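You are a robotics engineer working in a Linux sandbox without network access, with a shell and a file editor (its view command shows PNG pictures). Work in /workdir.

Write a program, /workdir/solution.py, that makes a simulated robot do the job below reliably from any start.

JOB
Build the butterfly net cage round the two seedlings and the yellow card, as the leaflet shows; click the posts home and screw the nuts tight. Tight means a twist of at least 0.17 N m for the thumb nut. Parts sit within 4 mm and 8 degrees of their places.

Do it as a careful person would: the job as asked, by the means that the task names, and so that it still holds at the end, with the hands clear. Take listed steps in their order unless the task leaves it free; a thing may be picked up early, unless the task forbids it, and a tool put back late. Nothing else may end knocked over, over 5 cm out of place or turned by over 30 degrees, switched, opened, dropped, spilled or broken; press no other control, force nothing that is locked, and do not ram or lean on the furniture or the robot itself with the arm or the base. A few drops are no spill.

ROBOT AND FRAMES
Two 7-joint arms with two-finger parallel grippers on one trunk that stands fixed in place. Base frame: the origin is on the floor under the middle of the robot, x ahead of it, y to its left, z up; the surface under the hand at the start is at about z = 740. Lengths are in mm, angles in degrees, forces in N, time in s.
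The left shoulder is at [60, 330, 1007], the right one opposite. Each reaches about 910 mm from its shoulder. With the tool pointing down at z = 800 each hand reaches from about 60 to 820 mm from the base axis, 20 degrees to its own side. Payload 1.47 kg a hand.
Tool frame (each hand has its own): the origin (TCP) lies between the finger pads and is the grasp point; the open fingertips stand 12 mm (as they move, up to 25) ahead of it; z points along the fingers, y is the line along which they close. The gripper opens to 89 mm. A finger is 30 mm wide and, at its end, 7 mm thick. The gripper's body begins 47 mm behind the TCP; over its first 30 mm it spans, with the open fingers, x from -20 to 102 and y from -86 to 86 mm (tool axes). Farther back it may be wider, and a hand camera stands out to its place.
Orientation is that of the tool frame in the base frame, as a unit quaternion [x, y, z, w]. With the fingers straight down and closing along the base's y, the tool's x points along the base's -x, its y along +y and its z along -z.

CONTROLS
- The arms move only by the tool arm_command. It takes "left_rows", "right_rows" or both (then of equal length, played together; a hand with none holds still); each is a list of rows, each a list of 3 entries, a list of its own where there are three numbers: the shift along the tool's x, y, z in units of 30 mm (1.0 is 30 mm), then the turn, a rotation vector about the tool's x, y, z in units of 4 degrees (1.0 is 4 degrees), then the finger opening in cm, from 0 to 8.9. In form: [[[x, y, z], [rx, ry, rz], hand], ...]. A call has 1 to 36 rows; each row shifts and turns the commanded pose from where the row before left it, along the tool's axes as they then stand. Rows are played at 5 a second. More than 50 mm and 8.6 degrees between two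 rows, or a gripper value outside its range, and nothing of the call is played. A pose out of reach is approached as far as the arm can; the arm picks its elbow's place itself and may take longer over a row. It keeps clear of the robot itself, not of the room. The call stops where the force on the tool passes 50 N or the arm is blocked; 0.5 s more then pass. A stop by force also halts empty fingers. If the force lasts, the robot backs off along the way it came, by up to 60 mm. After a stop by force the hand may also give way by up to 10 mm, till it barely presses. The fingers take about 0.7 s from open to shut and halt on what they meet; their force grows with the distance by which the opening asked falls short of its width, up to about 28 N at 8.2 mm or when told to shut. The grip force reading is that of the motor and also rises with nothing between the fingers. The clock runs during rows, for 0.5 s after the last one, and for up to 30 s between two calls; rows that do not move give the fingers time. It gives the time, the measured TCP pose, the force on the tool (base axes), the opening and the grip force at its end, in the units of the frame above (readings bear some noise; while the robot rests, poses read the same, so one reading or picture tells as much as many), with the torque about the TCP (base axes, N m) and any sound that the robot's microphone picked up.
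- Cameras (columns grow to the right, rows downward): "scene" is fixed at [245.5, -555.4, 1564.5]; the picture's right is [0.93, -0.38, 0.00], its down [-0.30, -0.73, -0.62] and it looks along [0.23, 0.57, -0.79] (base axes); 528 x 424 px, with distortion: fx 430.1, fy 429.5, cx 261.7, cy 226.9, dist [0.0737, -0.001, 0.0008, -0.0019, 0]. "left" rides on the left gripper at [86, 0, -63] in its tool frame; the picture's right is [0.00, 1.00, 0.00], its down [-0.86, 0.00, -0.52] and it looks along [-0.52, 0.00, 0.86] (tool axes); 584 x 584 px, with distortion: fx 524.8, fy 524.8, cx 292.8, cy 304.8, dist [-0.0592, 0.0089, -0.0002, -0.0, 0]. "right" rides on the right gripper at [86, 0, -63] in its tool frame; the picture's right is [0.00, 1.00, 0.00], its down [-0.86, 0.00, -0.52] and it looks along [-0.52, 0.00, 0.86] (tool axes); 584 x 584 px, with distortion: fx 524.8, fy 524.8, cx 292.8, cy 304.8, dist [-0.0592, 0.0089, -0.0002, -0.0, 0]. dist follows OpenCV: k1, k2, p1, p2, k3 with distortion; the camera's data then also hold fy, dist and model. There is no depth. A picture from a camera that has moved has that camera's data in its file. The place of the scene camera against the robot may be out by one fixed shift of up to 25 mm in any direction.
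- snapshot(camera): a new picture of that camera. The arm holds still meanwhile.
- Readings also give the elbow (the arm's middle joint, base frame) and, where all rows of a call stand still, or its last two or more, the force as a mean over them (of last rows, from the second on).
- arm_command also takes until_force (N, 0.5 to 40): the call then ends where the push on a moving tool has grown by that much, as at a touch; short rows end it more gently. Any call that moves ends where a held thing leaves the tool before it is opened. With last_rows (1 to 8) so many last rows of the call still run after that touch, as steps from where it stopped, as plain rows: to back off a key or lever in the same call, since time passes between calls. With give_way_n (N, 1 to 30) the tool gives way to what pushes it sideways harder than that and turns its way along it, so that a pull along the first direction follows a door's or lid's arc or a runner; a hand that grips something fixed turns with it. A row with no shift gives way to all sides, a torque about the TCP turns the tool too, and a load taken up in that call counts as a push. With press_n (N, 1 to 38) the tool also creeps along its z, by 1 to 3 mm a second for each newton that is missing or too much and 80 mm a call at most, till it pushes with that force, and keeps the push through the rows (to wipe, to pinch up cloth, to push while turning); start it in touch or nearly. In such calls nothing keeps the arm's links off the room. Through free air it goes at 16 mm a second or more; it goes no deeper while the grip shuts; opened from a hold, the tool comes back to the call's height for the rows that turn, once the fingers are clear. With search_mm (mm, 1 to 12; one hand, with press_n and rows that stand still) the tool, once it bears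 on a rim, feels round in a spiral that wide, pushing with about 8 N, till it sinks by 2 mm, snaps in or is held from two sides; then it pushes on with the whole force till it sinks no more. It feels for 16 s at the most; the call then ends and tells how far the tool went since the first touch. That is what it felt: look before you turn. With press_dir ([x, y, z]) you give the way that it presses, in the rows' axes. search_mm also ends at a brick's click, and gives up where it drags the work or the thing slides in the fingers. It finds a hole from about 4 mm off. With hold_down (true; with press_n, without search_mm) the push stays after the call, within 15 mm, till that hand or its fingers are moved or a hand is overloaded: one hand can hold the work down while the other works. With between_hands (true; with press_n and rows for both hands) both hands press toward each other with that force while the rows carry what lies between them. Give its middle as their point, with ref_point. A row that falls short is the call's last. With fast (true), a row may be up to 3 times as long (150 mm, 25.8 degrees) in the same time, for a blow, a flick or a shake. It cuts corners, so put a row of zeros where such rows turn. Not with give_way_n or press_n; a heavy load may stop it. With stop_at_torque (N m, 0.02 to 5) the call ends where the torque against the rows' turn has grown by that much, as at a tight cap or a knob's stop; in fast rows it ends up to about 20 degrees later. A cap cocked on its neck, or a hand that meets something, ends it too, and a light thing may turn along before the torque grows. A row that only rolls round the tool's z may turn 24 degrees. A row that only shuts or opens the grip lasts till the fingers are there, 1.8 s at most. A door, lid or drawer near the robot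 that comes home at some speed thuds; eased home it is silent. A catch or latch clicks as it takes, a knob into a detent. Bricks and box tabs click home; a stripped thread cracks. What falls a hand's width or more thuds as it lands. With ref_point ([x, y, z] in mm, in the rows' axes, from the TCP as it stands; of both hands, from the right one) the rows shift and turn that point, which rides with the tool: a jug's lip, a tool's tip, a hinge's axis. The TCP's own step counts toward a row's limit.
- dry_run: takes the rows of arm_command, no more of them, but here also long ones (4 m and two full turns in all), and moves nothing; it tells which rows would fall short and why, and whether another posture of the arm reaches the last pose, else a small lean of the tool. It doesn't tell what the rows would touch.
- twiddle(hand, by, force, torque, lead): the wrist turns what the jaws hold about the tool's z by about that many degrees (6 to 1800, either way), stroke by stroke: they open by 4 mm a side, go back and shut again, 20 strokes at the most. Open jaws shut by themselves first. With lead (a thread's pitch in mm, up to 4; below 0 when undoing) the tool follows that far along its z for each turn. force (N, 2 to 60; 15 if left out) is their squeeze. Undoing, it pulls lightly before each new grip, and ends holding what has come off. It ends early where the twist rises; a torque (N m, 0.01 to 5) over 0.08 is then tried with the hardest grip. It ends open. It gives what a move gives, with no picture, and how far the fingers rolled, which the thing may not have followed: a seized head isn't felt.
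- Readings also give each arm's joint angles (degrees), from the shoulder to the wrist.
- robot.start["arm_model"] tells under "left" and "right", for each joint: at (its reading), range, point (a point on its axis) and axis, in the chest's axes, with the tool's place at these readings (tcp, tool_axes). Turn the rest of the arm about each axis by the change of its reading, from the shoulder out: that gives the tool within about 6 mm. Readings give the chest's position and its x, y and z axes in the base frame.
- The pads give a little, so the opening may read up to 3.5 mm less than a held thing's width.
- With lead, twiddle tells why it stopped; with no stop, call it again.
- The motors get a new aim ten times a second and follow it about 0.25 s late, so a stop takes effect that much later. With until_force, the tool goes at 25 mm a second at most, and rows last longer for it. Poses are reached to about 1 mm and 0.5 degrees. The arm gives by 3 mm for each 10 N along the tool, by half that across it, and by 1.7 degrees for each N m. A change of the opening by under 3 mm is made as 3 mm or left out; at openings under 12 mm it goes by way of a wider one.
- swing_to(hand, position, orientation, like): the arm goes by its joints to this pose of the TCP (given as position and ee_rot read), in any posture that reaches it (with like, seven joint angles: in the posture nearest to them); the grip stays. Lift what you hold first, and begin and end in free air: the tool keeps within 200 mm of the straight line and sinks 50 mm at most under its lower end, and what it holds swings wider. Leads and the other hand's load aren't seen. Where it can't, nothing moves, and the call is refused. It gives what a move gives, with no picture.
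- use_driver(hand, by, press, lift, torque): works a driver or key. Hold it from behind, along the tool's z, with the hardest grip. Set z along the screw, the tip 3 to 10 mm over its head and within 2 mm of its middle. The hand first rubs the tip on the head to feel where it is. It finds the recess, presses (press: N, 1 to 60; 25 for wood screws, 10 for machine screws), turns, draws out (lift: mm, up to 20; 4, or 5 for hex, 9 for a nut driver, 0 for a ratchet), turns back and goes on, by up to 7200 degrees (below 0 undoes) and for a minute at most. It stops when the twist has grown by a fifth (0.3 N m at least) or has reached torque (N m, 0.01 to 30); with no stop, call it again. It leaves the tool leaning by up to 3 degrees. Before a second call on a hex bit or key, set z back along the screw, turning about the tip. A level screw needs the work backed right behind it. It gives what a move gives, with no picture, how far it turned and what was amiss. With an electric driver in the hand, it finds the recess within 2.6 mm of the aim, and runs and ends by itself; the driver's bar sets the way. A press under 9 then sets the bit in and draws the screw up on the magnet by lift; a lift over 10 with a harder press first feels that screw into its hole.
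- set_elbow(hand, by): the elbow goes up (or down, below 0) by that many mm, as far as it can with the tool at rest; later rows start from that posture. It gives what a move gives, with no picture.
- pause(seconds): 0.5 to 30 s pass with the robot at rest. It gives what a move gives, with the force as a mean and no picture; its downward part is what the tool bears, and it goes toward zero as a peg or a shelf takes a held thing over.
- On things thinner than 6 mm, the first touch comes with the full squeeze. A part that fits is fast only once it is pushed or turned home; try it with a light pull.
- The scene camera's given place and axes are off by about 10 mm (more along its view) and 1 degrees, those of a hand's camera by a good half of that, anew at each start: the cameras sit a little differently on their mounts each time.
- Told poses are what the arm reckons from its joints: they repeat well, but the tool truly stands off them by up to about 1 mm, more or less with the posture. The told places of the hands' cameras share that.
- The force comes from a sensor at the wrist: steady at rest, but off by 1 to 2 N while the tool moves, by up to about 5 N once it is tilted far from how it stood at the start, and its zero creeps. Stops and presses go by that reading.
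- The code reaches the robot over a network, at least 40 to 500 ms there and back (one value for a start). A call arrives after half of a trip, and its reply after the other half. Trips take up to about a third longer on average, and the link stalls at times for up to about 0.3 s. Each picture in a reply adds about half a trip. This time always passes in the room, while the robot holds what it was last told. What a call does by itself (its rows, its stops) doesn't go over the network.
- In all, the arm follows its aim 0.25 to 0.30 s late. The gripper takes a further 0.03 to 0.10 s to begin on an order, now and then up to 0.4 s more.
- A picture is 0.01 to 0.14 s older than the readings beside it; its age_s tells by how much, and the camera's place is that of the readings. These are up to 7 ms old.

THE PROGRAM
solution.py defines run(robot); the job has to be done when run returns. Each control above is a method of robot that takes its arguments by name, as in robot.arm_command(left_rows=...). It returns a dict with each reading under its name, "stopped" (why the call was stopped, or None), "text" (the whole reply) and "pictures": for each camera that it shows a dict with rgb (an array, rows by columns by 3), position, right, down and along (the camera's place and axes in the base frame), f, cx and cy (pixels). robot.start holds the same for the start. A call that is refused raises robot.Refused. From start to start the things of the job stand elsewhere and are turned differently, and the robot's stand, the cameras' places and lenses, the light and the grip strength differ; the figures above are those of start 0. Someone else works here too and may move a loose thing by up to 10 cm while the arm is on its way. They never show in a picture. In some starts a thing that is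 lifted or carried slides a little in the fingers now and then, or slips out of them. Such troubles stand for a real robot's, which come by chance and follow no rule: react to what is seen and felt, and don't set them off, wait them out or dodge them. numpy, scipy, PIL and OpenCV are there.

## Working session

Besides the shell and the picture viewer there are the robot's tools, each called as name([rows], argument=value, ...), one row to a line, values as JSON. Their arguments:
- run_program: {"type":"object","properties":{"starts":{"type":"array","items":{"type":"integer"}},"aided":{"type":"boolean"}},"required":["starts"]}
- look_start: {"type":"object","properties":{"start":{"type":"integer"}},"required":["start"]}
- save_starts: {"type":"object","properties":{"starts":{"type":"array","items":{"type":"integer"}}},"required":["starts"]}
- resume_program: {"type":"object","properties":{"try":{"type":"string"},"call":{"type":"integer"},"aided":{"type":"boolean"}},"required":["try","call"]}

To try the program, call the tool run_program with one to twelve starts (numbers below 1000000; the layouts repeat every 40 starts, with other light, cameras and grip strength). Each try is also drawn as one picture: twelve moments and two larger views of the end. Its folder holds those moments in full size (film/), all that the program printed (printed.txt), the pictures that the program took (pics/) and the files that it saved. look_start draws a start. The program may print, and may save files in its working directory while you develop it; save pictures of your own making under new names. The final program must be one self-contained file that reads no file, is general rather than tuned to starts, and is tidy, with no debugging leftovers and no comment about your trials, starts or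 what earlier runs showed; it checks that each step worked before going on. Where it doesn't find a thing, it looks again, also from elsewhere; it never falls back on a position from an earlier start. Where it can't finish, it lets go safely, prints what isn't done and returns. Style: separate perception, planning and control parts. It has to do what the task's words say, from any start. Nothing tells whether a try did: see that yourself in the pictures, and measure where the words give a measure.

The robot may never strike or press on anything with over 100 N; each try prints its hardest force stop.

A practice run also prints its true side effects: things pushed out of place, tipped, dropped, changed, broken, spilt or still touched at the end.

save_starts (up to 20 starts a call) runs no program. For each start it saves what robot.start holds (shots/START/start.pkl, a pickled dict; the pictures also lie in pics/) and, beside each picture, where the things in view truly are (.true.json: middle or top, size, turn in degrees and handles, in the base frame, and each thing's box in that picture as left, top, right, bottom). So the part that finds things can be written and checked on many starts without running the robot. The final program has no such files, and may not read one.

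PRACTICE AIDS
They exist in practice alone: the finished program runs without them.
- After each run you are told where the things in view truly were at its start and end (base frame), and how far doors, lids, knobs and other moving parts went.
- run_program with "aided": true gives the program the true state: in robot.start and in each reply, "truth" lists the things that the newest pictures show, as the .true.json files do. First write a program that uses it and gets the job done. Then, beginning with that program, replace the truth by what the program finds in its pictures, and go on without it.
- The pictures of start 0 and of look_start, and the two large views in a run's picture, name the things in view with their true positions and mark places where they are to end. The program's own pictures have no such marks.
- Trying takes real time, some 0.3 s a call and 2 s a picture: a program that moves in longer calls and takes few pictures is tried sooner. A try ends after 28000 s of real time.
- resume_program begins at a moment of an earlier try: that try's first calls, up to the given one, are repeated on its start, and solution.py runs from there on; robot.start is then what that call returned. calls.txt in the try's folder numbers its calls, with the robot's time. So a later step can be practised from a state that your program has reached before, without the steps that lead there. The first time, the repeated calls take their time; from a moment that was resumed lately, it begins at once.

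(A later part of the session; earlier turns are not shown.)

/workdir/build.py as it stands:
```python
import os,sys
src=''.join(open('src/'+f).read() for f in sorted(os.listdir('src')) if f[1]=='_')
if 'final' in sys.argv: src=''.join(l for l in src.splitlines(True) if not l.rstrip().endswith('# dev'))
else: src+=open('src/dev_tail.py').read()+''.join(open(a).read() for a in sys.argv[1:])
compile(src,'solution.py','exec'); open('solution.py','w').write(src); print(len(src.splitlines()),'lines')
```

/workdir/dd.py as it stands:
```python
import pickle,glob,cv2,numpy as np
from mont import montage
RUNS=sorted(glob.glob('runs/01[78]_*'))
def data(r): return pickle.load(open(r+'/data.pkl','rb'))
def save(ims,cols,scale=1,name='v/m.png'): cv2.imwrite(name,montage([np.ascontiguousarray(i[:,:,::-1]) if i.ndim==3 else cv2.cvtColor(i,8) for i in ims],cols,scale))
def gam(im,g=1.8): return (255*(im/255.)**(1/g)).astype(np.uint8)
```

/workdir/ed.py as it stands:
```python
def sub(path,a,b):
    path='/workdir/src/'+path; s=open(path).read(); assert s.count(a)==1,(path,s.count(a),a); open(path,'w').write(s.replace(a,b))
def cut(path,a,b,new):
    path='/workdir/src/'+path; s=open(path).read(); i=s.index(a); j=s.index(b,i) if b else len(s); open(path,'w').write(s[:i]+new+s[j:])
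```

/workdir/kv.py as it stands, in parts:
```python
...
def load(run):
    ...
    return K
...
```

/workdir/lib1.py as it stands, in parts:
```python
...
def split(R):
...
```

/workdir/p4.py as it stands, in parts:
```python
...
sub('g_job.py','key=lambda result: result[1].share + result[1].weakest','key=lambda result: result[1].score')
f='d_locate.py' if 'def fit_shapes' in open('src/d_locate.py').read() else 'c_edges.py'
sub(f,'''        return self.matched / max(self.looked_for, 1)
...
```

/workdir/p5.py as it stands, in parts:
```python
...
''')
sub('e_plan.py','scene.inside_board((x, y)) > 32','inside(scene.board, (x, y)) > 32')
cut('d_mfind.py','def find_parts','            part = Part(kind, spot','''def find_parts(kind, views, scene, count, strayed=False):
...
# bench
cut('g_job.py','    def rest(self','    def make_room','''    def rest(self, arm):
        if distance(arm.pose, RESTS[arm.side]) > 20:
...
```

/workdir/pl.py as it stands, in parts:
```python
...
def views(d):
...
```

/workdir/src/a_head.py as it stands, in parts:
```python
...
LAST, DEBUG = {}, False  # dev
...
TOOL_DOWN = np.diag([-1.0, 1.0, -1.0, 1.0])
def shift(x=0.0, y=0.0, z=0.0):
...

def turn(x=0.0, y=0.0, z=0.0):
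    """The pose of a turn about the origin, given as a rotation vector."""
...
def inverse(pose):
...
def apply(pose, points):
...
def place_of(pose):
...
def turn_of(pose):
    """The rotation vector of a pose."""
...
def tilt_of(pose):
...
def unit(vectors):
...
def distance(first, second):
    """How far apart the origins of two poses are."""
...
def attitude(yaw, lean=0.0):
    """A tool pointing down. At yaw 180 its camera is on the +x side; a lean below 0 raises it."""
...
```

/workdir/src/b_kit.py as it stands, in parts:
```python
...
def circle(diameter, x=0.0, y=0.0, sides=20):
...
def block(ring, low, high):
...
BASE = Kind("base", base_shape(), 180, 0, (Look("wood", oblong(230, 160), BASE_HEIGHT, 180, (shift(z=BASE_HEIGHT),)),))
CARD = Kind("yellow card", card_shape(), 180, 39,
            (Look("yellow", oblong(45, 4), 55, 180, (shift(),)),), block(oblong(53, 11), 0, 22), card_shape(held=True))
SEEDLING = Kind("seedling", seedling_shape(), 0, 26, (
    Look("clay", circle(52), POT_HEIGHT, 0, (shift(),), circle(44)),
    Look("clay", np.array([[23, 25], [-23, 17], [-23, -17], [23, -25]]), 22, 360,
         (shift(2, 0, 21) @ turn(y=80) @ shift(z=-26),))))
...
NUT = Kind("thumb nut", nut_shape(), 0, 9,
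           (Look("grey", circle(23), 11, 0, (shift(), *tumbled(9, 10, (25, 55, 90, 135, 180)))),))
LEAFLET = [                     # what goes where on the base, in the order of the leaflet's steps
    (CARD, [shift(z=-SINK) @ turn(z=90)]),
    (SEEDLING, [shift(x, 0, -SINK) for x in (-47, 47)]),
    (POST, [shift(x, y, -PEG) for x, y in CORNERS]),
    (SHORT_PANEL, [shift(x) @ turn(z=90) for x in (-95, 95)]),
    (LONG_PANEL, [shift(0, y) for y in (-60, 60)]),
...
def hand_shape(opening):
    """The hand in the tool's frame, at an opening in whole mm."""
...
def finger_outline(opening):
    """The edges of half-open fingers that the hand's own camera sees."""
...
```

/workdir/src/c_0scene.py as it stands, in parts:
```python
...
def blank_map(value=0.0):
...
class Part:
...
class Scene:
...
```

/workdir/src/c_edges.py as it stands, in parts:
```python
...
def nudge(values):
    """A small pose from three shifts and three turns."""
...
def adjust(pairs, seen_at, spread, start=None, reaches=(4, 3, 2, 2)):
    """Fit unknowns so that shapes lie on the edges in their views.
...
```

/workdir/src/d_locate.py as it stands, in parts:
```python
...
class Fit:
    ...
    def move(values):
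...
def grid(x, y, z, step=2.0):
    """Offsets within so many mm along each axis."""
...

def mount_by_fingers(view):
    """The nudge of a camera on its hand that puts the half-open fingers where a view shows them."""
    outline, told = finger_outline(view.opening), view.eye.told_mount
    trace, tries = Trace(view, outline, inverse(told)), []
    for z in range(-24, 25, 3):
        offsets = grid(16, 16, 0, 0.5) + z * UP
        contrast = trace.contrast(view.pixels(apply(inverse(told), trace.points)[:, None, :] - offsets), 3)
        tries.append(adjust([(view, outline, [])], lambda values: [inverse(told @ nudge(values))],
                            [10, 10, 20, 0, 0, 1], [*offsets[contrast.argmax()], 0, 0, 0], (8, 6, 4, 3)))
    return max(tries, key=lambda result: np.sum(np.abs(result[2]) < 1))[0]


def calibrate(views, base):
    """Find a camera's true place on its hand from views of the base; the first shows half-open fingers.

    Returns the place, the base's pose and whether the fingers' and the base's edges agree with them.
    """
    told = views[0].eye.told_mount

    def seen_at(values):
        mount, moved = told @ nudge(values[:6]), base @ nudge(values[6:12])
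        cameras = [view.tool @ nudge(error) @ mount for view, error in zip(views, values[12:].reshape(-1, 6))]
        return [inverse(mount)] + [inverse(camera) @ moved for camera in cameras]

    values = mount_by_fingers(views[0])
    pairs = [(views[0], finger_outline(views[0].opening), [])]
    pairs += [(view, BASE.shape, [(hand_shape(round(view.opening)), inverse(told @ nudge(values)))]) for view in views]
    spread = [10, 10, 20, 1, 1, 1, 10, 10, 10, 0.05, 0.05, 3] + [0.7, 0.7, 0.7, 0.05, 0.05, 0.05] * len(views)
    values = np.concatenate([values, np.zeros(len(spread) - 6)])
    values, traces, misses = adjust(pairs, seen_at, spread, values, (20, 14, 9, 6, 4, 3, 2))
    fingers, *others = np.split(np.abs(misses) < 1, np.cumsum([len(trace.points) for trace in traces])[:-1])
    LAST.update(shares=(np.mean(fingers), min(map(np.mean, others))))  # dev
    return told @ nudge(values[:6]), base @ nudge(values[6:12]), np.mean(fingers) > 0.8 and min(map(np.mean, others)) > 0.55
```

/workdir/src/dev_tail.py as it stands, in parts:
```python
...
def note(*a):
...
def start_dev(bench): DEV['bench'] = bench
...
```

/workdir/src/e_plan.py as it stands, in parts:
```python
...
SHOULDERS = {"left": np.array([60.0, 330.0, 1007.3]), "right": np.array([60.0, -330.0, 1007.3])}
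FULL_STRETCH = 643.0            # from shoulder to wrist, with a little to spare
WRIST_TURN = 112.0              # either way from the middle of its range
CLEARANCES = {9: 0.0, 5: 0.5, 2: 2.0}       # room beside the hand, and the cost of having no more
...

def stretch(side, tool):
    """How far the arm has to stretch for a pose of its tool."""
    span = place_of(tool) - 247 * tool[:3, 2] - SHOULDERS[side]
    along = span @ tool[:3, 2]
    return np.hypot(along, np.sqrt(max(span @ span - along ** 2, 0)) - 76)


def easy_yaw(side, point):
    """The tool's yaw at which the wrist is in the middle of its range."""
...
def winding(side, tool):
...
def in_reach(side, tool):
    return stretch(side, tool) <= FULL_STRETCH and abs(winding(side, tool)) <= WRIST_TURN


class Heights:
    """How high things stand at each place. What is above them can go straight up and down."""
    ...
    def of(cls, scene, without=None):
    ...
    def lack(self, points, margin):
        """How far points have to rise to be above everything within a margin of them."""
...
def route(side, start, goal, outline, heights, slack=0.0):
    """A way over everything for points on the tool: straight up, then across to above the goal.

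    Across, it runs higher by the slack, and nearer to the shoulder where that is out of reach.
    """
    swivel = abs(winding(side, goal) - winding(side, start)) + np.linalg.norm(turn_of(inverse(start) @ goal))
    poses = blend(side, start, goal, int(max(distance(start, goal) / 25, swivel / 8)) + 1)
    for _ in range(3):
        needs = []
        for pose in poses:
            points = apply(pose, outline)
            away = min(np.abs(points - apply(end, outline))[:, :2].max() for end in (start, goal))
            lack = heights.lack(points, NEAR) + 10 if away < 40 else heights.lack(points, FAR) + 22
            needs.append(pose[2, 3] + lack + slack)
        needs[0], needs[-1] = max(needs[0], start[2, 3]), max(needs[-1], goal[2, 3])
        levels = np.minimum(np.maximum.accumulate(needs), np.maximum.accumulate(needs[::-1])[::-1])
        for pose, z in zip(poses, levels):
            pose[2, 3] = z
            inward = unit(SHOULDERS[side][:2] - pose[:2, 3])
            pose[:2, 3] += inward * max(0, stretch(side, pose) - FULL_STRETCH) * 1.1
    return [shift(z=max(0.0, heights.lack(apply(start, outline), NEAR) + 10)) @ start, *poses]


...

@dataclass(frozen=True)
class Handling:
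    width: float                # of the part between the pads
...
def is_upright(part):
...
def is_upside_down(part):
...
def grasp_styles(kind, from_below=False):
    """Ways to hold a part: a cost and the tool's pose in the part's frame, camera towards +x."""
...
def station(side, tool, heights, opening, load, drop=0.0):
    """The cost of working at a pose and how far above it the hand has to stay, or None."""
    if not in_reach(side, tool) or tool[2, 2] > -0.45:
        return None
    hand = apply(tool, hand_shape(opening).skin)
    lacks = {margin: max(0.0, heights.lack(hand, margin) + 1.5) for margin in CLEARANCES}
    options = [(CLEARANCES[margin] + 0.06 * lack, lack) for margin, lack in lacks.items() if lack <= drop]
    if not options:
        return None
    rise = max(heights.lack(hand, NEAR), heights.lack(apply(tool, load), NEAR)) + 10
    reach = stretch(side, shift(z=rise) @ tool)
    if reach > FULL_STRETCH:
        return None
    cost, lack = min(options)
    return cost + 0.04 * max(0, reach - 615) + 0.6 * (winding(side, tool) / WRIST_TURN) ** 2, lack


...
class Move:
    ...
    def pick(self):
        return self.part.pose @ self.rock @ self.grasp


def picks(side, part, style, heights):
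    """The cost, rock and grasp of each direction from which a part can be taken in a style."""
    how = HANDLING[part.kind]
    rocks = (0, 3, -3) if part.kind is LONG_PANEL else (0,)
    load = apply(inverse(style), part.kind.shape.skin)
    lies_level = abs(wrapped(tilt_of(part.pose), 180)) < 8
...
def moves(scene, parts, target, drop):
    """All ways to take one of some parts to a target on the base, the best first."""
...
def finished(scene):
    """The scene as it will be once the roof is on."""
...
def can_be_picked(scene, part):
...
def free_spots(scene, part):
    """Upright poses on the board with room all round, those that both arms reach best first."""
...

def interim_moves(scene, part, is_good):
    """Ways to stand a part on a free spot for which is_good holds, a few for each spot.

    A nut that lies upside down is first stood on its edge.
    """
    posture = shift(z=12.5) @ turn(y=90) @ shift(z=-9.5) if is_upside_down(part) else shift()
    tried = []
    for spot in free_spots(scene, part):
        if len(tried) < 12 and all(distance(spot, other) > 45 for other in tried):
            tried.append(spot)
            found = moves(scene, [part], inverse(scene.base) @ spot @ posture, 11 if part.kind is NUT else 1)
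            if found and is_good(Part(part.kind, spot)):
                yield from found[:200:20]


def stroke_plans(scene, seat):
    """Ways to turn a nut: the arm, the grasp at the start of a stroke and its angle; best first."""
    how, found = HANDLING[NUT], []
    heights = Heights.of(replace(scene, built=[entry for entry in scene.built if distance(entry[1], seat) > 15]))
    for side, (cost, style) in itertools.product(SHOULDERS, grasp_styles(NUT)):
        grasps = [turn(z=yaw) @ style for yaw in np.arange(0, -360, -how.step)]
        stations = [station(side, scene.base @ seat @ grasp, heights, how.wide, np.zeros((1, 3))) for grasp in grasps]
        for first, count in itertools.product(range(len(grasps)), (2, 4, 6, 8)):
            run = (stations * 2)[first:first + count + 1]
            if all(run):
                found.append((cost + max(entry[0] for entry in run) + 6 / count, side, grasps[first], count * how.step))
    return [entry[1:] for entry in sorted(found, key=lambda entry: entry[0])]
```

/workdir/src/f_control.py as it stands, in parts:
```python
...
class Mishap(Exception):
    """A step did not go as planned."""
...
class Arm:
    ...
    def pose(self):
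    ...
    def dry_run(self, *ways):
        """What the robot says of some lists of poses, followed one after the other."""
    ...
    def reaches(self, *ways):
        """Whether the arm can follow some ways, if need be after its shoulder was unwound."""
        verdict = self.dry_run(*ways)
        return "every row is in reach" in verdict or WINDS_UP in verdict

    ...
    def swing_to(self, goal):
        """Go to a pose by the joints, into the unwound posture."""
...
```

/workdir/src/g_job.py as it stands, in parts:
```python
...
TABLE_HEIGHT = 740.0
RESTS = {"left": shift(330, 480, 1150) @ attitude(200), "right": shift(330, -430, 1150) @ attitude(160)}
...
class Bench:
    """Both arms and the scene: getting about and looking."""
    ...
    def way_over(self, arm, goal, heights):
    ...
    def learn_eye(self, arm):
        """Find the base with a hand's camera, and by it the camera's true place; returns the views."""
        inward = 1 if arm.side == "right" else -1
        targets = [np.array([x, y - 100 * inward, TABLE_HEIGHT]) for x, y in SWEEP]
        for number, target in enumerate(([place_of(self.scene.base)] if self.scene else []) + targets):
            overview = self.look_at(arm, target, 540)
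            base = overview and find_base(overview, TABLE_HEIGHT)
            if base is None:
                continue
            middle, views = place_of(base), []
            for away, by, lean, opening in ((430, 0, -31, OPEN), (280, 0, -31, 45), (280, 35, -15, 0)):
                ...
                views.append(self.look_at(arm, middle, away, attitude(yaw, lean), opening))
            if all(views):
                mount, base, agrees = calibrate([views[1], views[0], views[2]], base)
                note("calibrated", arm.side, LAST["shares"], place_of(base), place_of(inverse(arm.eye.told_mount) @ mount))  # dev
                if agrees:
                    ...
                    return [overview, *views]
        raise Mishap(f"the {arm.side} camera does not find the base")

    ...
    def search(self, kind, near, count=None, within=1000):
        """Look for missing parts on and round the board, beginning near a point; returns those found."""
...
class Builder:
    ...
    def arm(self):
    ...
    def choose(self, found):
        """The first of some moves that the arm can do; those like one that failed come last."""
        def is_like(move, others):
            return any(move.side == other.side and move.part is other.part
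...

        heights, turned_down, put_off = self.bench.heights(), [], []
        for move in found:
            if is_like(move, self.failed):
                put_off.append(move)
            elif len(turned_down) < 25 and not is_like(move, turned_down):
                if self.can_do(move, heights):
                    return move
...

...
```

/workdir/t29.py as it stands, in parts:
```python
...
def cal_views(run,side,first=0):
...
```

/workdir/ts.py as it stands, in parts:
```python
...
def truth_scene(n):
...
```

View /workdir/v/m.png

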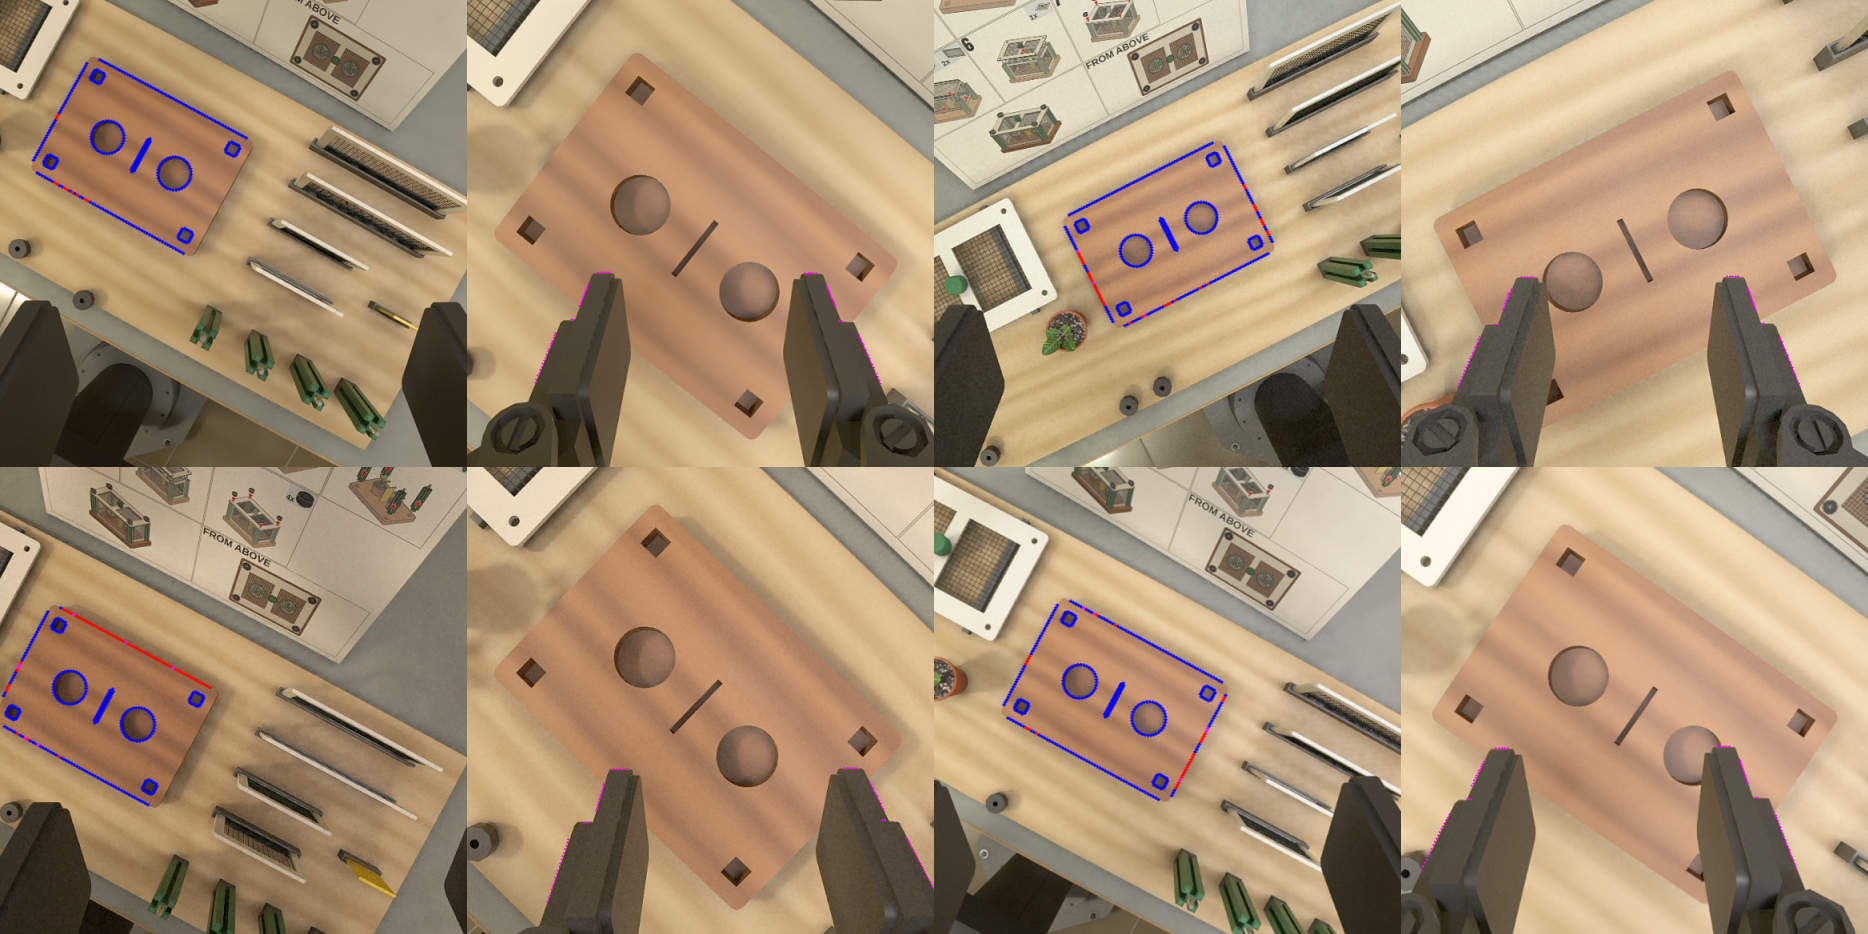

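```bash
cd /workdir; python3 - <<'E'
from ed import *
import re
s=open('src/d_locate.py').read(); i=s.index('def mount_by_fingers'); block=s[i:]; open('src/d_locate.py','w').write(s[:i].rstrip('\n')+'\n')
head=block[:block.index('def calibrate')]
new=head+'''def calibrate(views, table_height):
    """Find a camera's true place on its hand from views of the base; the first shows half-open fingers.

    Returns the base's pose, or None if the fingers' and the base's edges agree on no place.
    """
    def seen_at(values):
        mount, moved = eye.told_mount @ nudge(values[:6]), base @ nudge(values[6:12])
        cameras = [view.tool @ nudge(error) @ mount for view, error in zip(views, values[12:].reshape(-1, 6))]
        return [inverse(mount)] + [inverse(camera) @ moved for camera in cameras]

    eye, rough = views[0].eye, mount_by_fingers(views[0])
    eye.mount = eye.told_mount @ nudge(rough)
    pairs = [(views[0], finger_outline(views[0].opening), [])]
    pairs += [(view, BASE.shape, [(hand_shape(round(view.opening)), inverse(eye.mount))]) for view in views]
    spread = [10, 10, 20, 1, 1, 1, 10, 10, 10, 0.05, 0.05, 3] + [0.7, 0.7, 0.7, 0.05, 0.05, 0.05] * len(views)
    for base in (find_base(view, table_height) for view in views):
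        if base is not None:
            start = np.concatenate([rough, np.zeros(len(spread) - 6)])
            values, traces, misses = adjust(pairs, seen_at, spread, start, (20, 14, 9, 6, 4, 3, 2))
            fingers, *others = np.split(np.abs(misses) < 1, np.cumsum([len(trace.points) for trace in traces])[:-1])
            LAST.update(shares=(np.mean(fingers), min(map(np.mean, others))))  # dev
            if np.mean(fingers) > 0.8 and min(map(np.mean, others)) > 0.55:
                eye.mount = eye.told_mount @ nudge(values[:6])
                return base @ nudge(values[6:12])
    eye.mount = eye.told_mount
    return None
'''
new=new.replace('range(-24, 25, 3)','range(-27, 28, 3)').replace('grid(16, 16, 0, 0.5)','grid(22, 22, 0, 0.5)')
open('src/d_mfind.py','a').write('\n\n'+new)
cut('g_job.py','''            if all(views):
                mount, base''','''        raise Mishap(f"the {arm.side} camera''','''            base = calibrate([views[1], views[0], views[2]], TABLE_HEIGHT) if all(views) else None
            note("calibrated", arm.side, LAST.get("shares"), base is not None and place_of(base), place_of(inverse(arm.eye.told_mount) @ arm.eye.mount))  # dev
            if base is not None:
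                self.scene = Scene(base)
                return [overview, *views]
''')
E
cat > t30.py <<'E'
from t29 import *
import sys
rng=np.random.default_rng(int(sys.argv[1]))
for r in sorted(glob.glob('runs/034*')+glob.glob('runs/028*'))[int(sys.argv[1])%2::2]:
  for side in ('right','left'):
    try: V=cal_views(r[5:],side); assert len(V)==4
    except Exception as e: continue
    e=V[0].eye; nominal=e.told_mount; out=[]; true=None
    for k in range(3):
        if k and true is not None:
            d=np.r_[unit(rng.normal(size=3))*rng.uniform(12,20),rng.normal(size=3)*0.8]; e.told_mount=e.mount=true@inverse(nudge(d))
        elif k: break
        t=time.time(); b0=find_base(V[0],740.); b=calibrate([V[2],V[1],V[3]],740.)
        if b is None: out.append('FAIL %s'%(np.array(LAST['shares']),)); continue
        if k==0: true=e.mount; out.append('%s %s %s'%(place_of(b).round(1),place_of(inverse(nominal)@true).round(1),turn_of(inverse(nominal)@true).round(1)))
        else: out.append('%.1f%s'%(distance(true,e.mount),'' if b0 is not None else ' nobase'))
    print(r[5:],side,*out,round(time.time()-t,1))
E
(python3 t30.py 0 > o1.txt 2>&1 &); python3 t30.py 1 > o2.txt 2>&1; sleep 20; cat o1.txt o2.txt
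```

```text
028_start41 right [664.3 130.6 767. ] [-0.4  3.9 -1.4] [-0.1 -0.4  0. ] 0.0 0.0 3.3
028_start41 left [664.6 130.1 768.6] [2.3 7.1 2.7] [ 0.3 -0.2  0.5] 0.0 0.0 2.8
028_start43 right [663.9 130.5 766.9] [-0.3 -0.9 10.1] [-0.1  0.4  0.1] 0.0 0.1 3.2
028_start43 left [663.6 130.1 768.3] [-1.  -2.9 -0.5] [0.3 0.2 0.5] 0.0 0.0 3.1
028_start51 right [663.  -20.4 766.9] [ 3.  -3.  -3.1] [ 0.6 -0.2  0.1] 0.1 0.1 2.5
028_start51 left [664.6 -19.7 768.4] [3.9 2.9 0.1] [-0.  -0.  -0.3] 0.1 0.0 3.5
034_start100 right [614.5  80.3 767.7] [-6.2  0.9  6.9] [-0.4  0.2  0.1] 0.0 0.0 2.8
034_start100 left [614.2  80.8 769.1] [ 3.3  1.1 -5.6] [-0.6  0.2 -0.1] 0.0 0.0 3.5
034_start102 right [513.4 -70.7 767.1] [-4.7  1.6  2.3] [ 0.9 -0.4  0.2] 0.0 0.1 3.3
034_start102 left [514.3 -69.9 767.9] [-2.5  7.  -5.7] [ 0.   0.  -0.4] 0.0 0.1 3.2
034_start104 right [563.2  80.2 767. ] [-0.8  7.3  1.4] [-1.2 -0.4 -0.2] 0.1 0.0 2.9
034_start106 right [464.2  30.2 767.4] [-3.3 -1.8 -5.9] [ 0.1  0.3 -0.5] 0.1 0.0 2.6
034_start106 left [464.2  30.  768.5] [-8.4  5.3  6.2] [-0.5  0.   0.7] 0.0 0.0 3.6
034_start108 right [464.6  80.4 767.4] [-6.4  3.4 11.4] [-0.  -0.9  0.3] 0.1 0.0 3.5
028_start42 right [563.6 -19.6 767.2] [-1.8 -0.9 -3.4] [-0.4 -0.1 -0.1] 0.1 0.0 3.5
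028_start42 left [564.  -19.5 767.8] [ 3.8  1.8 -1.7] [-0.2 -0.2 -0.3] 0.0 0.0 3.8
028_start45 right [664.8 130.1 767.7] [-2.7  1.9 -2.6] [-0.2 -0.1  0.1] 0.0 nobase 0.0 4.0
028_start45 left [663.5 130.6 768.7] [-3.1 -2.4  1.2] [0.1 0.1 0.2] 0.0 0.0 2.6
028_start90 right [663.   31.2 767.1] [10.3 -0.9  2.5] [-0.   0.1 -0.8] 0.0 0.0 2.5
028_start90 left [664.   29.8 768.8] [  1.8  -0.7 -11.8] [-0.1  0.5 -0.3] 0.0 0.0 3.7
034_start101 right [513.   79.9 767.5] [-4.2 -1.9 13. ] [ 0.  -0.3 -0.1] 0.0 0.0 2.4
034_start101 left [514.6  80.1 768.1] [-3.5 -5.1  3.4] [-0.7  0.3  0.4] 0.0 0.0 2.5
034_start103 right [664.6 -19.9 768.4] [2.8 0.7 0.4] [-0.1  0.   0.3] 0.0 0.1 4.3
034_start103 left [664.5 -18.9 768.5] [4.9 2.7 5. ] [-0.3 -0.2 -0. ] 0.0 0.0 3.4
034_start105 right [612.9  29.3 767.2] [-0.2 -3.9  6.6] [-0.   0.3 -0.6] 0.0 0.0 2.4
034_start105 left [614.   30.4 768.6] [ 5.2 -1.9  5.4] [ 0.2 -0.3 -0.5] 0.1 0.0 3.5
034_start107 right [564.   79.7 768.1] [-1.5 -0.5 -7.9] [-0.2  0.1  0.2] 0.0 0.0 3.5
034_start107 left [564.7  79.7 767.8] [1.7 7.2 0.2] [-0.6 -0.2  0.1] 0.0 0.1 3.6
034_start109 right [514.7 -20.5 768.2] [4.7 7.  8.2] [-0.6  0.5  0.4] FAIL [0.54 0.9 ] 0.0 3.1
```

```bash
cd /workdir; cat > x_near.py <<'E'
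def run(robot):
    bench = Bench(robot); start_dev(bench); rng = np.random.default_rng(0); out = []
    for arm in bench.arms.values(): arm.swing_to(RESTS[arm.side])
    H = Heights(blank_map(800))
    for side, n in (('left', 450), ('right', 150)):
        arm = bench.arms[side]; s = 1 if side == 'left' else -1; k = 0
        while k < n:
            p = np.array([rng.uniform(240, 520), s * rng.uniform(-250, 580), rng.uniform(765, 900)])
            g = shift(*p) @ attitude(easy_yaw(side, p) + rng.uniform(-112, 112), rng.choice([0, 0, -15, 15, -30, 30, -45, 45, -60, 60]))
            if not in_reach(side, g): continue
            k += 1
            t = arm.dry_run(bench.way_over(arm, g, H) + [g]); out.append((side, g, t))
    pickle.dump(out, open('near.pkl', 'wb'))
E
python3 build.py x_near.py
```

```text
2124 lines
```

run_program(starts=[106], aided=true)

```text
start 106: the program ran to its end; ended at 192 s after 602 calls; force stops 0; side effects: none; picture: runs/035_start106/film.png
truly, at the start (base frame, mm): yellow pest card middle [439.0, -335.0, 789.0], turned -90.0 degrees; cauliflower seedling middle [389.0, 220.0, 794.0], turned -90.0 degrees; cauliflower seedling middle [389.0, 310.0, 794.0], turned -50.0 degrees; long net panel middle [579.0, -240.0, 799.0], turned -90.0 degrees; long net panel middle [524.0, -240.0, 799.0], turned -90.0 degrees; short net panel middle [469.0, -205.0, 799.0], turned -90.0 degrees; short net panel middle [414.0, -205.0, 799.0], turned -90.0 degrees; net roof middle [529.0, 305.0, 771.0], turned -90.0 degrees; corner post middle [329.0, -140.0, 814.0], turned -90.0 degrees; corner post middle [329.0, -205.0, 814.0], turned -90.0 degrees; corner post middle [329.0, -270.0, 814.0], turned -90.0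 degrees; corner post middle [329.0, -335.0, 814.0], turned -90.0 degrees; thumb nut middle [329.0, 486.0, 752.0], turned -175.0 degrees; thumb nut middle [307.0, -7.0, 757.0], turned 41.0 degrees; thumb nut middle [299.0, 147.0, 757.0], turned -99.0 degrees; thumb nut middle [276.0, 381.0, 757.0], turned 93.0 degrees
truly, at the end (base frame, mm): yellow pest card middle [439.0, -335.0, 789.0], turned -90.0 degrees; cauliflower seedling middle [389.0, 220.0, 794.0], turned -90.0 degrees; cauliflower seedling middle [389.0, 310.0, 794.0], turned -50.0 degrees; long net panel middle [579.0, -240.0, 799.0], turned -90.0 degrees; long net panel middle [524.0, -240.0, 799.0], turned -90.0 degrees; short net panel middle [469.0, -205.0, 799.0], turned -90.0 degrees; short net panel middle [414.0, -205.0, 799.0], turned -90.0 degrees; net roof middle [529.0, 305.0, 771.0], turned -90.0 degrees; corner post middle [329.0, -140.0, 814.0], turned -90.0 degrees; corner post middle [329.0, -205.0, 814.0], turned -90.0 degrees; corner post middle [329.0, -270.0, 814.0], turned -90.0 degrees; corner post middle [329.0, -335.0, 814.0], turned -90.0 degrees; thumb nut middle [329.0, 486.0, 752.0], turned -175.0 degrees; thumb nut middle [307.0, -7.0, 757.0], turned 41.0 degrees; thumb nut middle [299.0, 147.0, 757.0], turned -99.0 degrees; thumb nut middle [276.0, 381.0, 757.0], turned 93.0 degrees
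```

```bash
cd /workdir; cat > t31.py <<'E'
from pl import *
import re,collections
D=pickle.load(open('runs/035_start106/near.pkl','rb'))
rows=[]
for side,g,t in D:
    why='ok' if 'every row' in t else re.search(r'\(row \d+: ([^;]*)',t)[1]
    s=1 if side=='left' else -1
    W=place_of(g)-247*g[:3,2]; d=W-SHOULDERS[side]
    rows.append((why,np.linalg.norm(d),stretch(side,g),W[0],s*W[1],W[2],s*winding(side,g),tilt_of(g@TOOL_DOWN),np.hypot(*d[:2])))
print(collections.Counter(r[0] for r in rows))
im=np.full((800,1500,3),255,np.uint8)
col={'ok':(0,160,0)}
for r in rows:
    c=(0,170,0) if r[0]=='ok' else (255,0,0) if 'body' in r[0] else (0,0,255) if 'joint 1' in r[0] else (0,0,0)
    cv2.circle(im,(int(r[3]*1+30),int(700-r[4]*0.8-100)),4,c,-1)
    cv2.circle(im,(int(800+r[2]),int(750-(r[5]-850)*2)),4,c,-1)
cv2.circle(im,(90,int(600-330*.8)),10,(0,0,0),2); cv2.circle(im,(30,600),10,(0,0,0),2)
for x in range(0,700,100): cv2.putText(im,str(x),(800+x,790),0,.5,(0,0,0)); cv2.putText(im,str(x),(30+x,790),0,.5,(0,0,0))
save([im],1,1)
for r in sorted(rows,key=lambda r:r[2]):
    if r[0]!='ok' and r[2]>230: print(r[0][:30],np.round(r[1:]))
E
python3 t31.py
```

```text
Counter({'ok': 587, 'the arm would meet the other arm': 6, 'joint 4 at its end (1 is at the shoulder)': 5, 'joint 2, 4 at its end (1 is at the shoulder)': 1, "the arm would meet the robot's body": 1})
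the arm would meet the other a [ 532.  456.   66. -202. 1010.   67.   45.  532.]
the arm would meet the other a [ 561.  486.   75. -230.  988.   81.   60.  561.]
the arm would meet the other a [ 572.  496.  122. -234. 1073.   71.   45.  568.]
the arm would meet the other a [ 579.  503.  176. -237. 1028. -109.   45.  579.]
the arm would meet the other a [ 671.  610.   93. -340.  980.  -63.   60.  671.]
the arm would meet the other a [ 680.  614.  138. -346. 1000.  106.   60.  680.]
```

View /workdir/v/m.png

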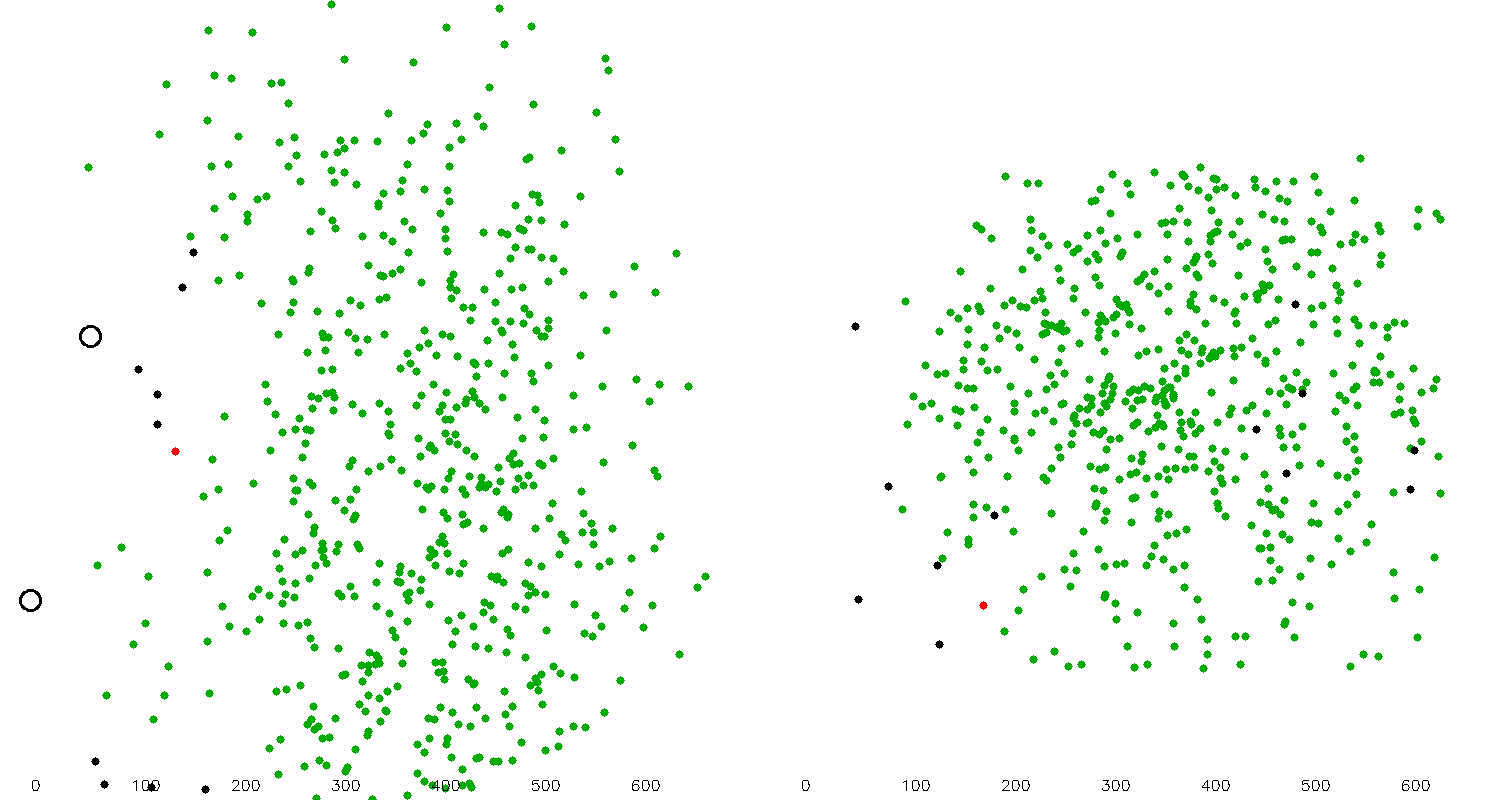

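```bash
cd /workdir; python3 - <<'E'
from ed import *
sub('e_plan.py','''WRIST_TURN = 112.0 ''','''FOLDED = 215.0                  # the least room between a wrist and a shoulder
WRIST_TURN = 112.0 ''')
sub('e_plan.py','''def stretch(side, tool):
    """How far the arm has to stretch for a pose of its tool."""
    span = place_of(tool) - 247 * tool[:3, 2] - SHOULDERS[side]
''','''def wrist_of(tool):
    return place_of(tool) - 247 * tool[:3, 2]


def wrist_room(tool):
    return min(np.linalg.norm(wrist_of(tool) - shoulder) for shoulder in SHOULDERS.values())


def stretch(side, tool):
    """How far the arm has to stretch for a pose of its tool."""
    span = wrist_of(tool) - SHOULDERS[side]
''')
sub('e_plan.py','return stretch(side, tool) <= FULL_STRETCH and abs','return stretch(side, tool) <= FULL_STRETCH and wrist_room(tool) >= FOLDED and abs')
sub('e_plan.py','''            pose[:2, 3] += inward * max(0, stretch(side, pose) - FULL_STRETCH) * 1.1
''','''            pose[:2, 3] += inward * max(0, stretch(side, pose) - FULL_STRETCH) * 1.1
            pose[0, 3] += max(0, FOLDED - 15 - wrist_room(pose))
''')
sub('e_plan.py','Across, it runs higher by the slack, and nearer to the shoulder where that is out of reach.','Across, it runs higher by the slack, and bends to where the arm can reach.')
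sub('e_plan.py','''    return cost + 0.04 * max(0, reach - 615) + 0.6''','''    cost += 0.04 * max(0, reach - 615) + 0.01 * max(0, FOLDED + 70 - wrist_room(tool))
    return cost + 0.6''')
sub('e_plan.py','''        return self.part.pose @ self.rock @ self.grasp
''','''        return self.part.pose @ self.rock @ self.grasp

    def starts_like(self, other):
        return self.side == other.side and self.part is other.part and is_close(self.pick, other.pick)

    def is_like(self, other):
        return self.starts_like(other) and is_close(self.target @ self.grasp, other.target @ other.grasp)
''')
sub('e_plan.py','''@dataclass
class Move:''','''def is_close(first, second):
    return distance(first, second) < 45 and np.linalg.norm(turn_of(inverse(first) @ second)) < 10


@dataclass
class Move:''')
cut('g_job.py','        def is_like(move, others):','        heights, turned_down','')
sub('g_job.py','if is_like(move, self.failed):','if any(map(move.starts_like, self.failed)):')
sub('g_job.py','not is_like(move, turned_down)','not any(map(move.is_like, turned_down))')
E
cat t12.py ts.py
```

```text
from ts import *
ns=[int(a) for a in sys.argv[1:]] or range(40)
for n in ns:
    S=truth_scene(n); t0=time.time(); out=[]
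    for kind,seats in LEAFLET:
        for seat in sorted(seats,key=lambda s:-(S.base@s)[0,3]):
            P=[p for p in S.loose if p.kind is kind]
            if not P: continue
            t1=time.time(); M=moves(S,P,seat,HANDLING[kind].drop)
            if M:
                m=M[0]; T=S.base@m.target@m.grasp; y,sw=yaw_and_swing(T)
                out.append('%s%s %.1f l%.0f%s'%(kind.name.split()[-1][:2],m.side[0].upper(),m.cost,np.linalg.norm(sw),' d%.0f'%m.drop if m.drop else '')); S.loose.remove(m.part)
            else: out.append(kind.name.split()[-1][:2]+' NONE'); S.loose.remove(P[0])
            S.built.append((kind,seat))
    for seat in LEAFLET[-1][1]:
        p=stroke_plans(S,seat); out.append('s%s%d l%.0f'%(p[0][0][0].upper(),p[0][2],np.linalg.norm(yaw_and_swing(p[0][1])[1])) if p else 'sNONE')
    print(n,S.base[:2,3],round(time.time()-t0),'s',' | '.join(out),flush=True)
# true scenes of the 40 layouts (development only)
from pl import *
import json,time
def things(n):
    T={}
    for f in glob.glob('shots/%d/pics/*.true.json'%n):
        j=json.load(open(f)); j=j['things'] if isinstance(j,dict) else j
        for t in j: T[(t['name'],tuple(t['centre']))]=t
    return list(T.values())
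def truth_scene(n):
    T=things(n); c=np.array([t for t in T if 'card' in t['name']][0]['centre'])+[25,365,0]; c[2]=768
    R=turn(z=90); S=Scene(shift(*c)@R); S.board=level(oblong(350,860,c[0]-20,c[1]),750)
    def add(kind,x,y,z=750):
        p=Part(kind,shift(c[0]+x,c[1]+y,z)@R); S.loose.append(p); S.holders.append((kind.holder,p.pose))
    add(CARD,-25,-365)
    for k in range(4): add(POST,-135,-170-65*k,751)
    for x in (-50,5): add(SHORT_PANEL,x,-235)
    for x in (60,115): add(LONG_PANEL,x,-270)
    add(ROOF,65,275,758)
    for t in T:
        for key,kind,h in (('seed',SEEDLING,44),('nut',NUT,7.5)):
            if key in t['name']:
                S.loose.append(Part(kind,shift(*t['centre'])@turn(z=t['yaw'])@turn(y=t['tilt'])@shift(z=-h)))
    return S
```

```bash
cd /workdir; python3 - <<'E'
from ed import *
cut('e_plan.py','def interim_moves','def stroke_plans','''def interim_moves(scene, part, is_good):
    """Ways to stand a part on a free spot for which is_good holds, the best first.

    A nut that lies upside down is first stood on its edge.
    """
    posture = shift(z=12.5) @ turn(y=90) @ shift(z=-9.5) if is_upside_down(part) else shift()
    tried, lists = [], []
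    for spot in free_spots(scene, part):
        if len(tried) < 12 and len(lists) < 4 and all(distance(spot, other) > 45 for other in tried):
            tried.append(spot)
            found = moves(scene, [part], inverse(scene.base) @ spot @ posture, 11 if part.kind is NUT else 1)
            if found and is_good(Part(part.kind, spot)):
                lists.append(found)
    return sorted(itertools.chain(*lists), key=lambda move: move.cost)


''')
E
cat > t32.py <<'E'
from ts import *
for n in [int(a) for a in sys.argv[1:]]:
    S=truth_scene(n)
    for p in list(S.loose):
        if p.kind is SEEDLING and not is_upright(p):
            t=time.time(); seat=LEAFLET[1][1][0]; M=interim_moves(S,p,lambda q:moves(S,[q],seat,0))
            print(n,'seedling',place_of(p.pose).round(),len(M),[(m.side[0],round(m.cost,1),int(wrist_room(m.pick)),int(wrist_room(S.base@m.target@m.grasp))) for m in M[:1]],round(time.time()-t),flush=True)
    S.loose=[p for p in S.loose if p.kind not in (CARD,SEEDLING)]; S.built=[(k,s) for k,ss in LEAFLET[:2] for s in ss]
    later=finished(S)
    for p in later.loose:
        if not is_upright(p) or not can_be_picked(later,p):
            t=time.time(); M=interim_moves(S,p,lambda q:can_be_picked(later,q))
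            print(n,'nut',round(tilt_of(p.pose)),place_of(p.pose).round(),len(M),[(m.side[0],round(m.cost,1),int(wrist_room(m.pick)),int(wrist_room(S.base@m.target@m.grasp))) for m in M[:1]],round(time.time()-t),flush=True)
E
(python3 t32.py $(seq 0 2 39) > o1.txt 2>&1 &); python3 t32.py $(seq 1 2 39) > o2.txt 2>&1; sleep 25; cat o1.txt o2.txt
```

```text
0 nut 56 [342. 419. 747.] 0 [] 1
2 nut 90 [492. 425. 752.] 0 [] 0
10 seedling [563. 532. 756.] 141 [('l', np.float64(2.6), 635, 435)] 7
12 nut 90 [405. 216. 752.] 0 [] 1
12 nut 90 [402. 402. 752.] 0 [] 1
16 nut 90 [306. 287. 752.] 0 [] 1
18 nut 21 [309. 424. 743.] 0 [] 1
26 nut 90 [336. 487. 752.] 0 [] 0
28 nut 22 [260. 384. 743.] 0 [] 1
28 nut 22 [258. 203. 743.] 0 [] 1
30 nut 50 [261. 344. 746.] 0 [] 1
32 nut 90 [404. -79. 752.] 0 [] 1
34 nut 22 [459. 435. 743.] 0 [] 1
34 nut 0 [456. 202. 740.] 176 [('l', np.float64(3.9), 247, 441)] 4
36 nut 0 [784.   7. 750.] 485 [('l', np.float64(1.8), 686, 543)] 1
36 nut 90 [455. 296. 752.] 0 [] 1
38 seedling [392. 469. 756.] 5 [('l', np.float64(2.8), 215, 536)] 3
1 nut 21 [457. 511. 743.] 0 [] 1
1 nut 0 [456. 188. 740.] 164 [('l', np.float64(3.9), 252, 404)] 4
7 nut 22 [305. 181. 743.] 0 [] 1
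9 nut 0 [688.  89. 750.] 1612 [('r', np.float64(1.0), 646, 436)] 3
9 nut 90 [346.  64. 752.] 0 [] 1
11 nut 20 [457.  85. 743.] 0 [] 1
13 nut 44 [354. -43. 745.] 0 [] 1
13 nut 44 [476. 374. 745.] 0 [] 1
13 nut 55 [355.  70. 747.] 0 [] 1
15 nut 22 [259. 213. 743.] 0 [] 1
17 nut 53 [491. 421. 747.] 0 [] 1
25 nut 57 [412. 230. 747.] 0 [] 1
27 seedling [405. 532. 755.] 293 [('l', np.float64(1.9), 590, 338)] 7
27 nut 90 [412. 521. 752.] 0 [] 0
29 seedling [292. 467. 756.] 240 [('l', np.float64(1.4), 440, 388)] 7
31 nut 60 [526. 467. 748.] 0 [] 0
35 nut 0 [366. 374. 740.] 72 [('l', np.float64(4.1), 379, 409)] 3
37 nut 22 [406.  38. 743.] 0 [] 1
37 nut 21 [409. 260. 743.] 0 [] 1
```

```bash
cd /workdir; cat > t33.py <<'E'
from ts import *
S=truth_scene(2); p=[p for p in S.loose if p.kind is NUT and not is_upright(p)][0]; print(p.pose.round(2))
H=Heights.of(S,p)
for c,st in list(grasp_styles(NUT)):
    for yaw in (0,180):
        T=p.pose@turn(z=yaw)@st
        if T[2,2]<-.45: print(round(c,1),yaw,T[:3,2].round(2),in_reach('left',T),round(winding('left',T)),round(wrist_room(T)),round(H.lack(apply(T,hand_shape(40).skin),2),1))
E
python3 t33.py; grep -h "thumb nut" runs/028_start42/log.txt | head -12 | cut -c1-150
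```

```text
[[ -0.    0.   -1.  492.5]
 [ -0.   -1.   -0.  425. ]
 [ -1.    0.    0.  752. ]
 [  0.    0.    0.    1. ]]
0.9 0 [ 0.87  0.   -0.5 ] False 167 247 54.3
1.1 0 [ 0.87  0.   -0.5 ] False 167 246 47.5
1.1 0 [ 0.87  0.   -0.5 ] False 167 246 59.6
1.2 0 [ 0.87  0.   -0.5 ] False 167 245 53.1
1.2 180 [ 0.87  0.   -0.5 ] True -13 247 12.6
1.4 180 [ 0.87  0.   -0.5 ] True -13 246 17.9
1.4 180 [ 0.87  0.   -0.5 ] True -13 246 5.8
1.5 180 [ 0.87  0.   -0.5 ] True -13 245 11.4
1.1 0 [ 0.79  0.   -0.62] False 167 251 38.7
1.3 0 [ 0.79  0.   -0.62] False 167 251 32.2
1.3 0 [ 0.79  0.   -0.62] False 167 248 35.4
1.4 0 [ 0.79  0.   -0.62] False 167 249 33.2
1.3 0 [ 0.71  0.   -0.71] False 167 262 20.8
1.5 0 [ 0.71  0.   -0.71] False 167 264 18.3
1.5 0 [ 0.71  0.   -0.71] False 167 258 18.3
1.6 0 [ 0.71  0.   -0.71] False 167 260 15.5
1.6 0 [ 0.62  0.   -0.79] False 167 280 10.3
1.7 0 [ 0.62  0.   -0.79] False 167 283 4.8
1.7 0 [ 0.62  0.   -0.79] False 167 275 13.5
1.9 0 [ 0.62  0.   -0.79] False 167 278 8.4
1.8 0 [ 0.5   0.   -0.87] False 167 306 9.3
2.0 0 [ 0.5   0.   -0.87] False 167 311 4.5
2.0 0 [ 0.5   0.   -0.87] False 167 300 11.5
2.1 0 [ 0.5   0.   -0.87] False 167 305 7.1
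1.5 180 [ 0.79  0.   -0.62] True -13 251 11.6
1.7 180 [ 0.79  0.   -0.62] True -13 248 16.2
1.7 180 [ 0.79  0.   -0.62] True -13 251 5.2
1.8 180 [ 0.79  0.   -0.62] True -13 249 10.1
1.8 180 [ 0.71  0.   -0.71] True -13 262 11.1
2.0 180 [ 0.71  0.   -0.71] True -13 258 15.0
2.0 180 [ 0.71  0.   -0.71] True -13 264 5.1
2.1 180 [ 0.71  0.   -0.71] True -13 260 9.3
2.1 180 [ 0.62  0.   -0.79] True -13 280 10.3
2.3 180 [ 0.62  0.   -0.79] True -13 275 13.5
2.3 180 [ 0.62  0.   -0.79] True -13 283 4.8
2.4 180 [ 0.62  0.   -0.79] True -13 278 8.4
2.4 180 [ 0.5   0.   -0.87] True -13 306 9.3
2.6 180 [ 0.5   0.   -0.87] True -13 300 11.5
2.6 180 [ 0.5   0.   -0.87] True -13 311 4.5
2.7 180 [ 0.5   0.   -0.87] True -13 305 7.1
#86 t86 found thumb nut [428.9 404.4 758.7] 0
#86 t86 found thumb nut [478.9 323.4 758.7] 0
#86 t86 found thumb nut [465.1 260.5 758.7] 0
#86 t86 found thumb nut [484.7 427.3 750.7] 90
#187 t225 take thumb nut left 2.50 [484.7 441.8 767. ] 90.09 [-59.6  -0.1   0. ]
#197 t240 examined twice thumb nut [0.79 0.74/64] [-0.4 -0.3  1.5] 90.23
#553 t742 take thumb nut right -0.10 [ 405. -100.  778.] -108.00 [-0. -0.  0.]
#558 t750 examined thumb nut [0.97 0.88/43] [1.1 1.  0. ] [0. 0. 0.]
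#591 t788 seated thumb nut [0.91 0.75/41] [1.  0.7 2.4] [-0.2  0.4  0. ]
#666 t945 take thumb nut left -0.10 [478.9 323.4 778. ] 180.00 [ 0. -0.  0.]
#671 t951 examined thumb nut [0.90 0.82/40] [-0.   0.6  0. ] [0. 0. 0.]
#706 t991 seated thumb nut [0.94 0.84/42] [-0.2  1.   2.6] [-0.2 -0.1  0. ]
```

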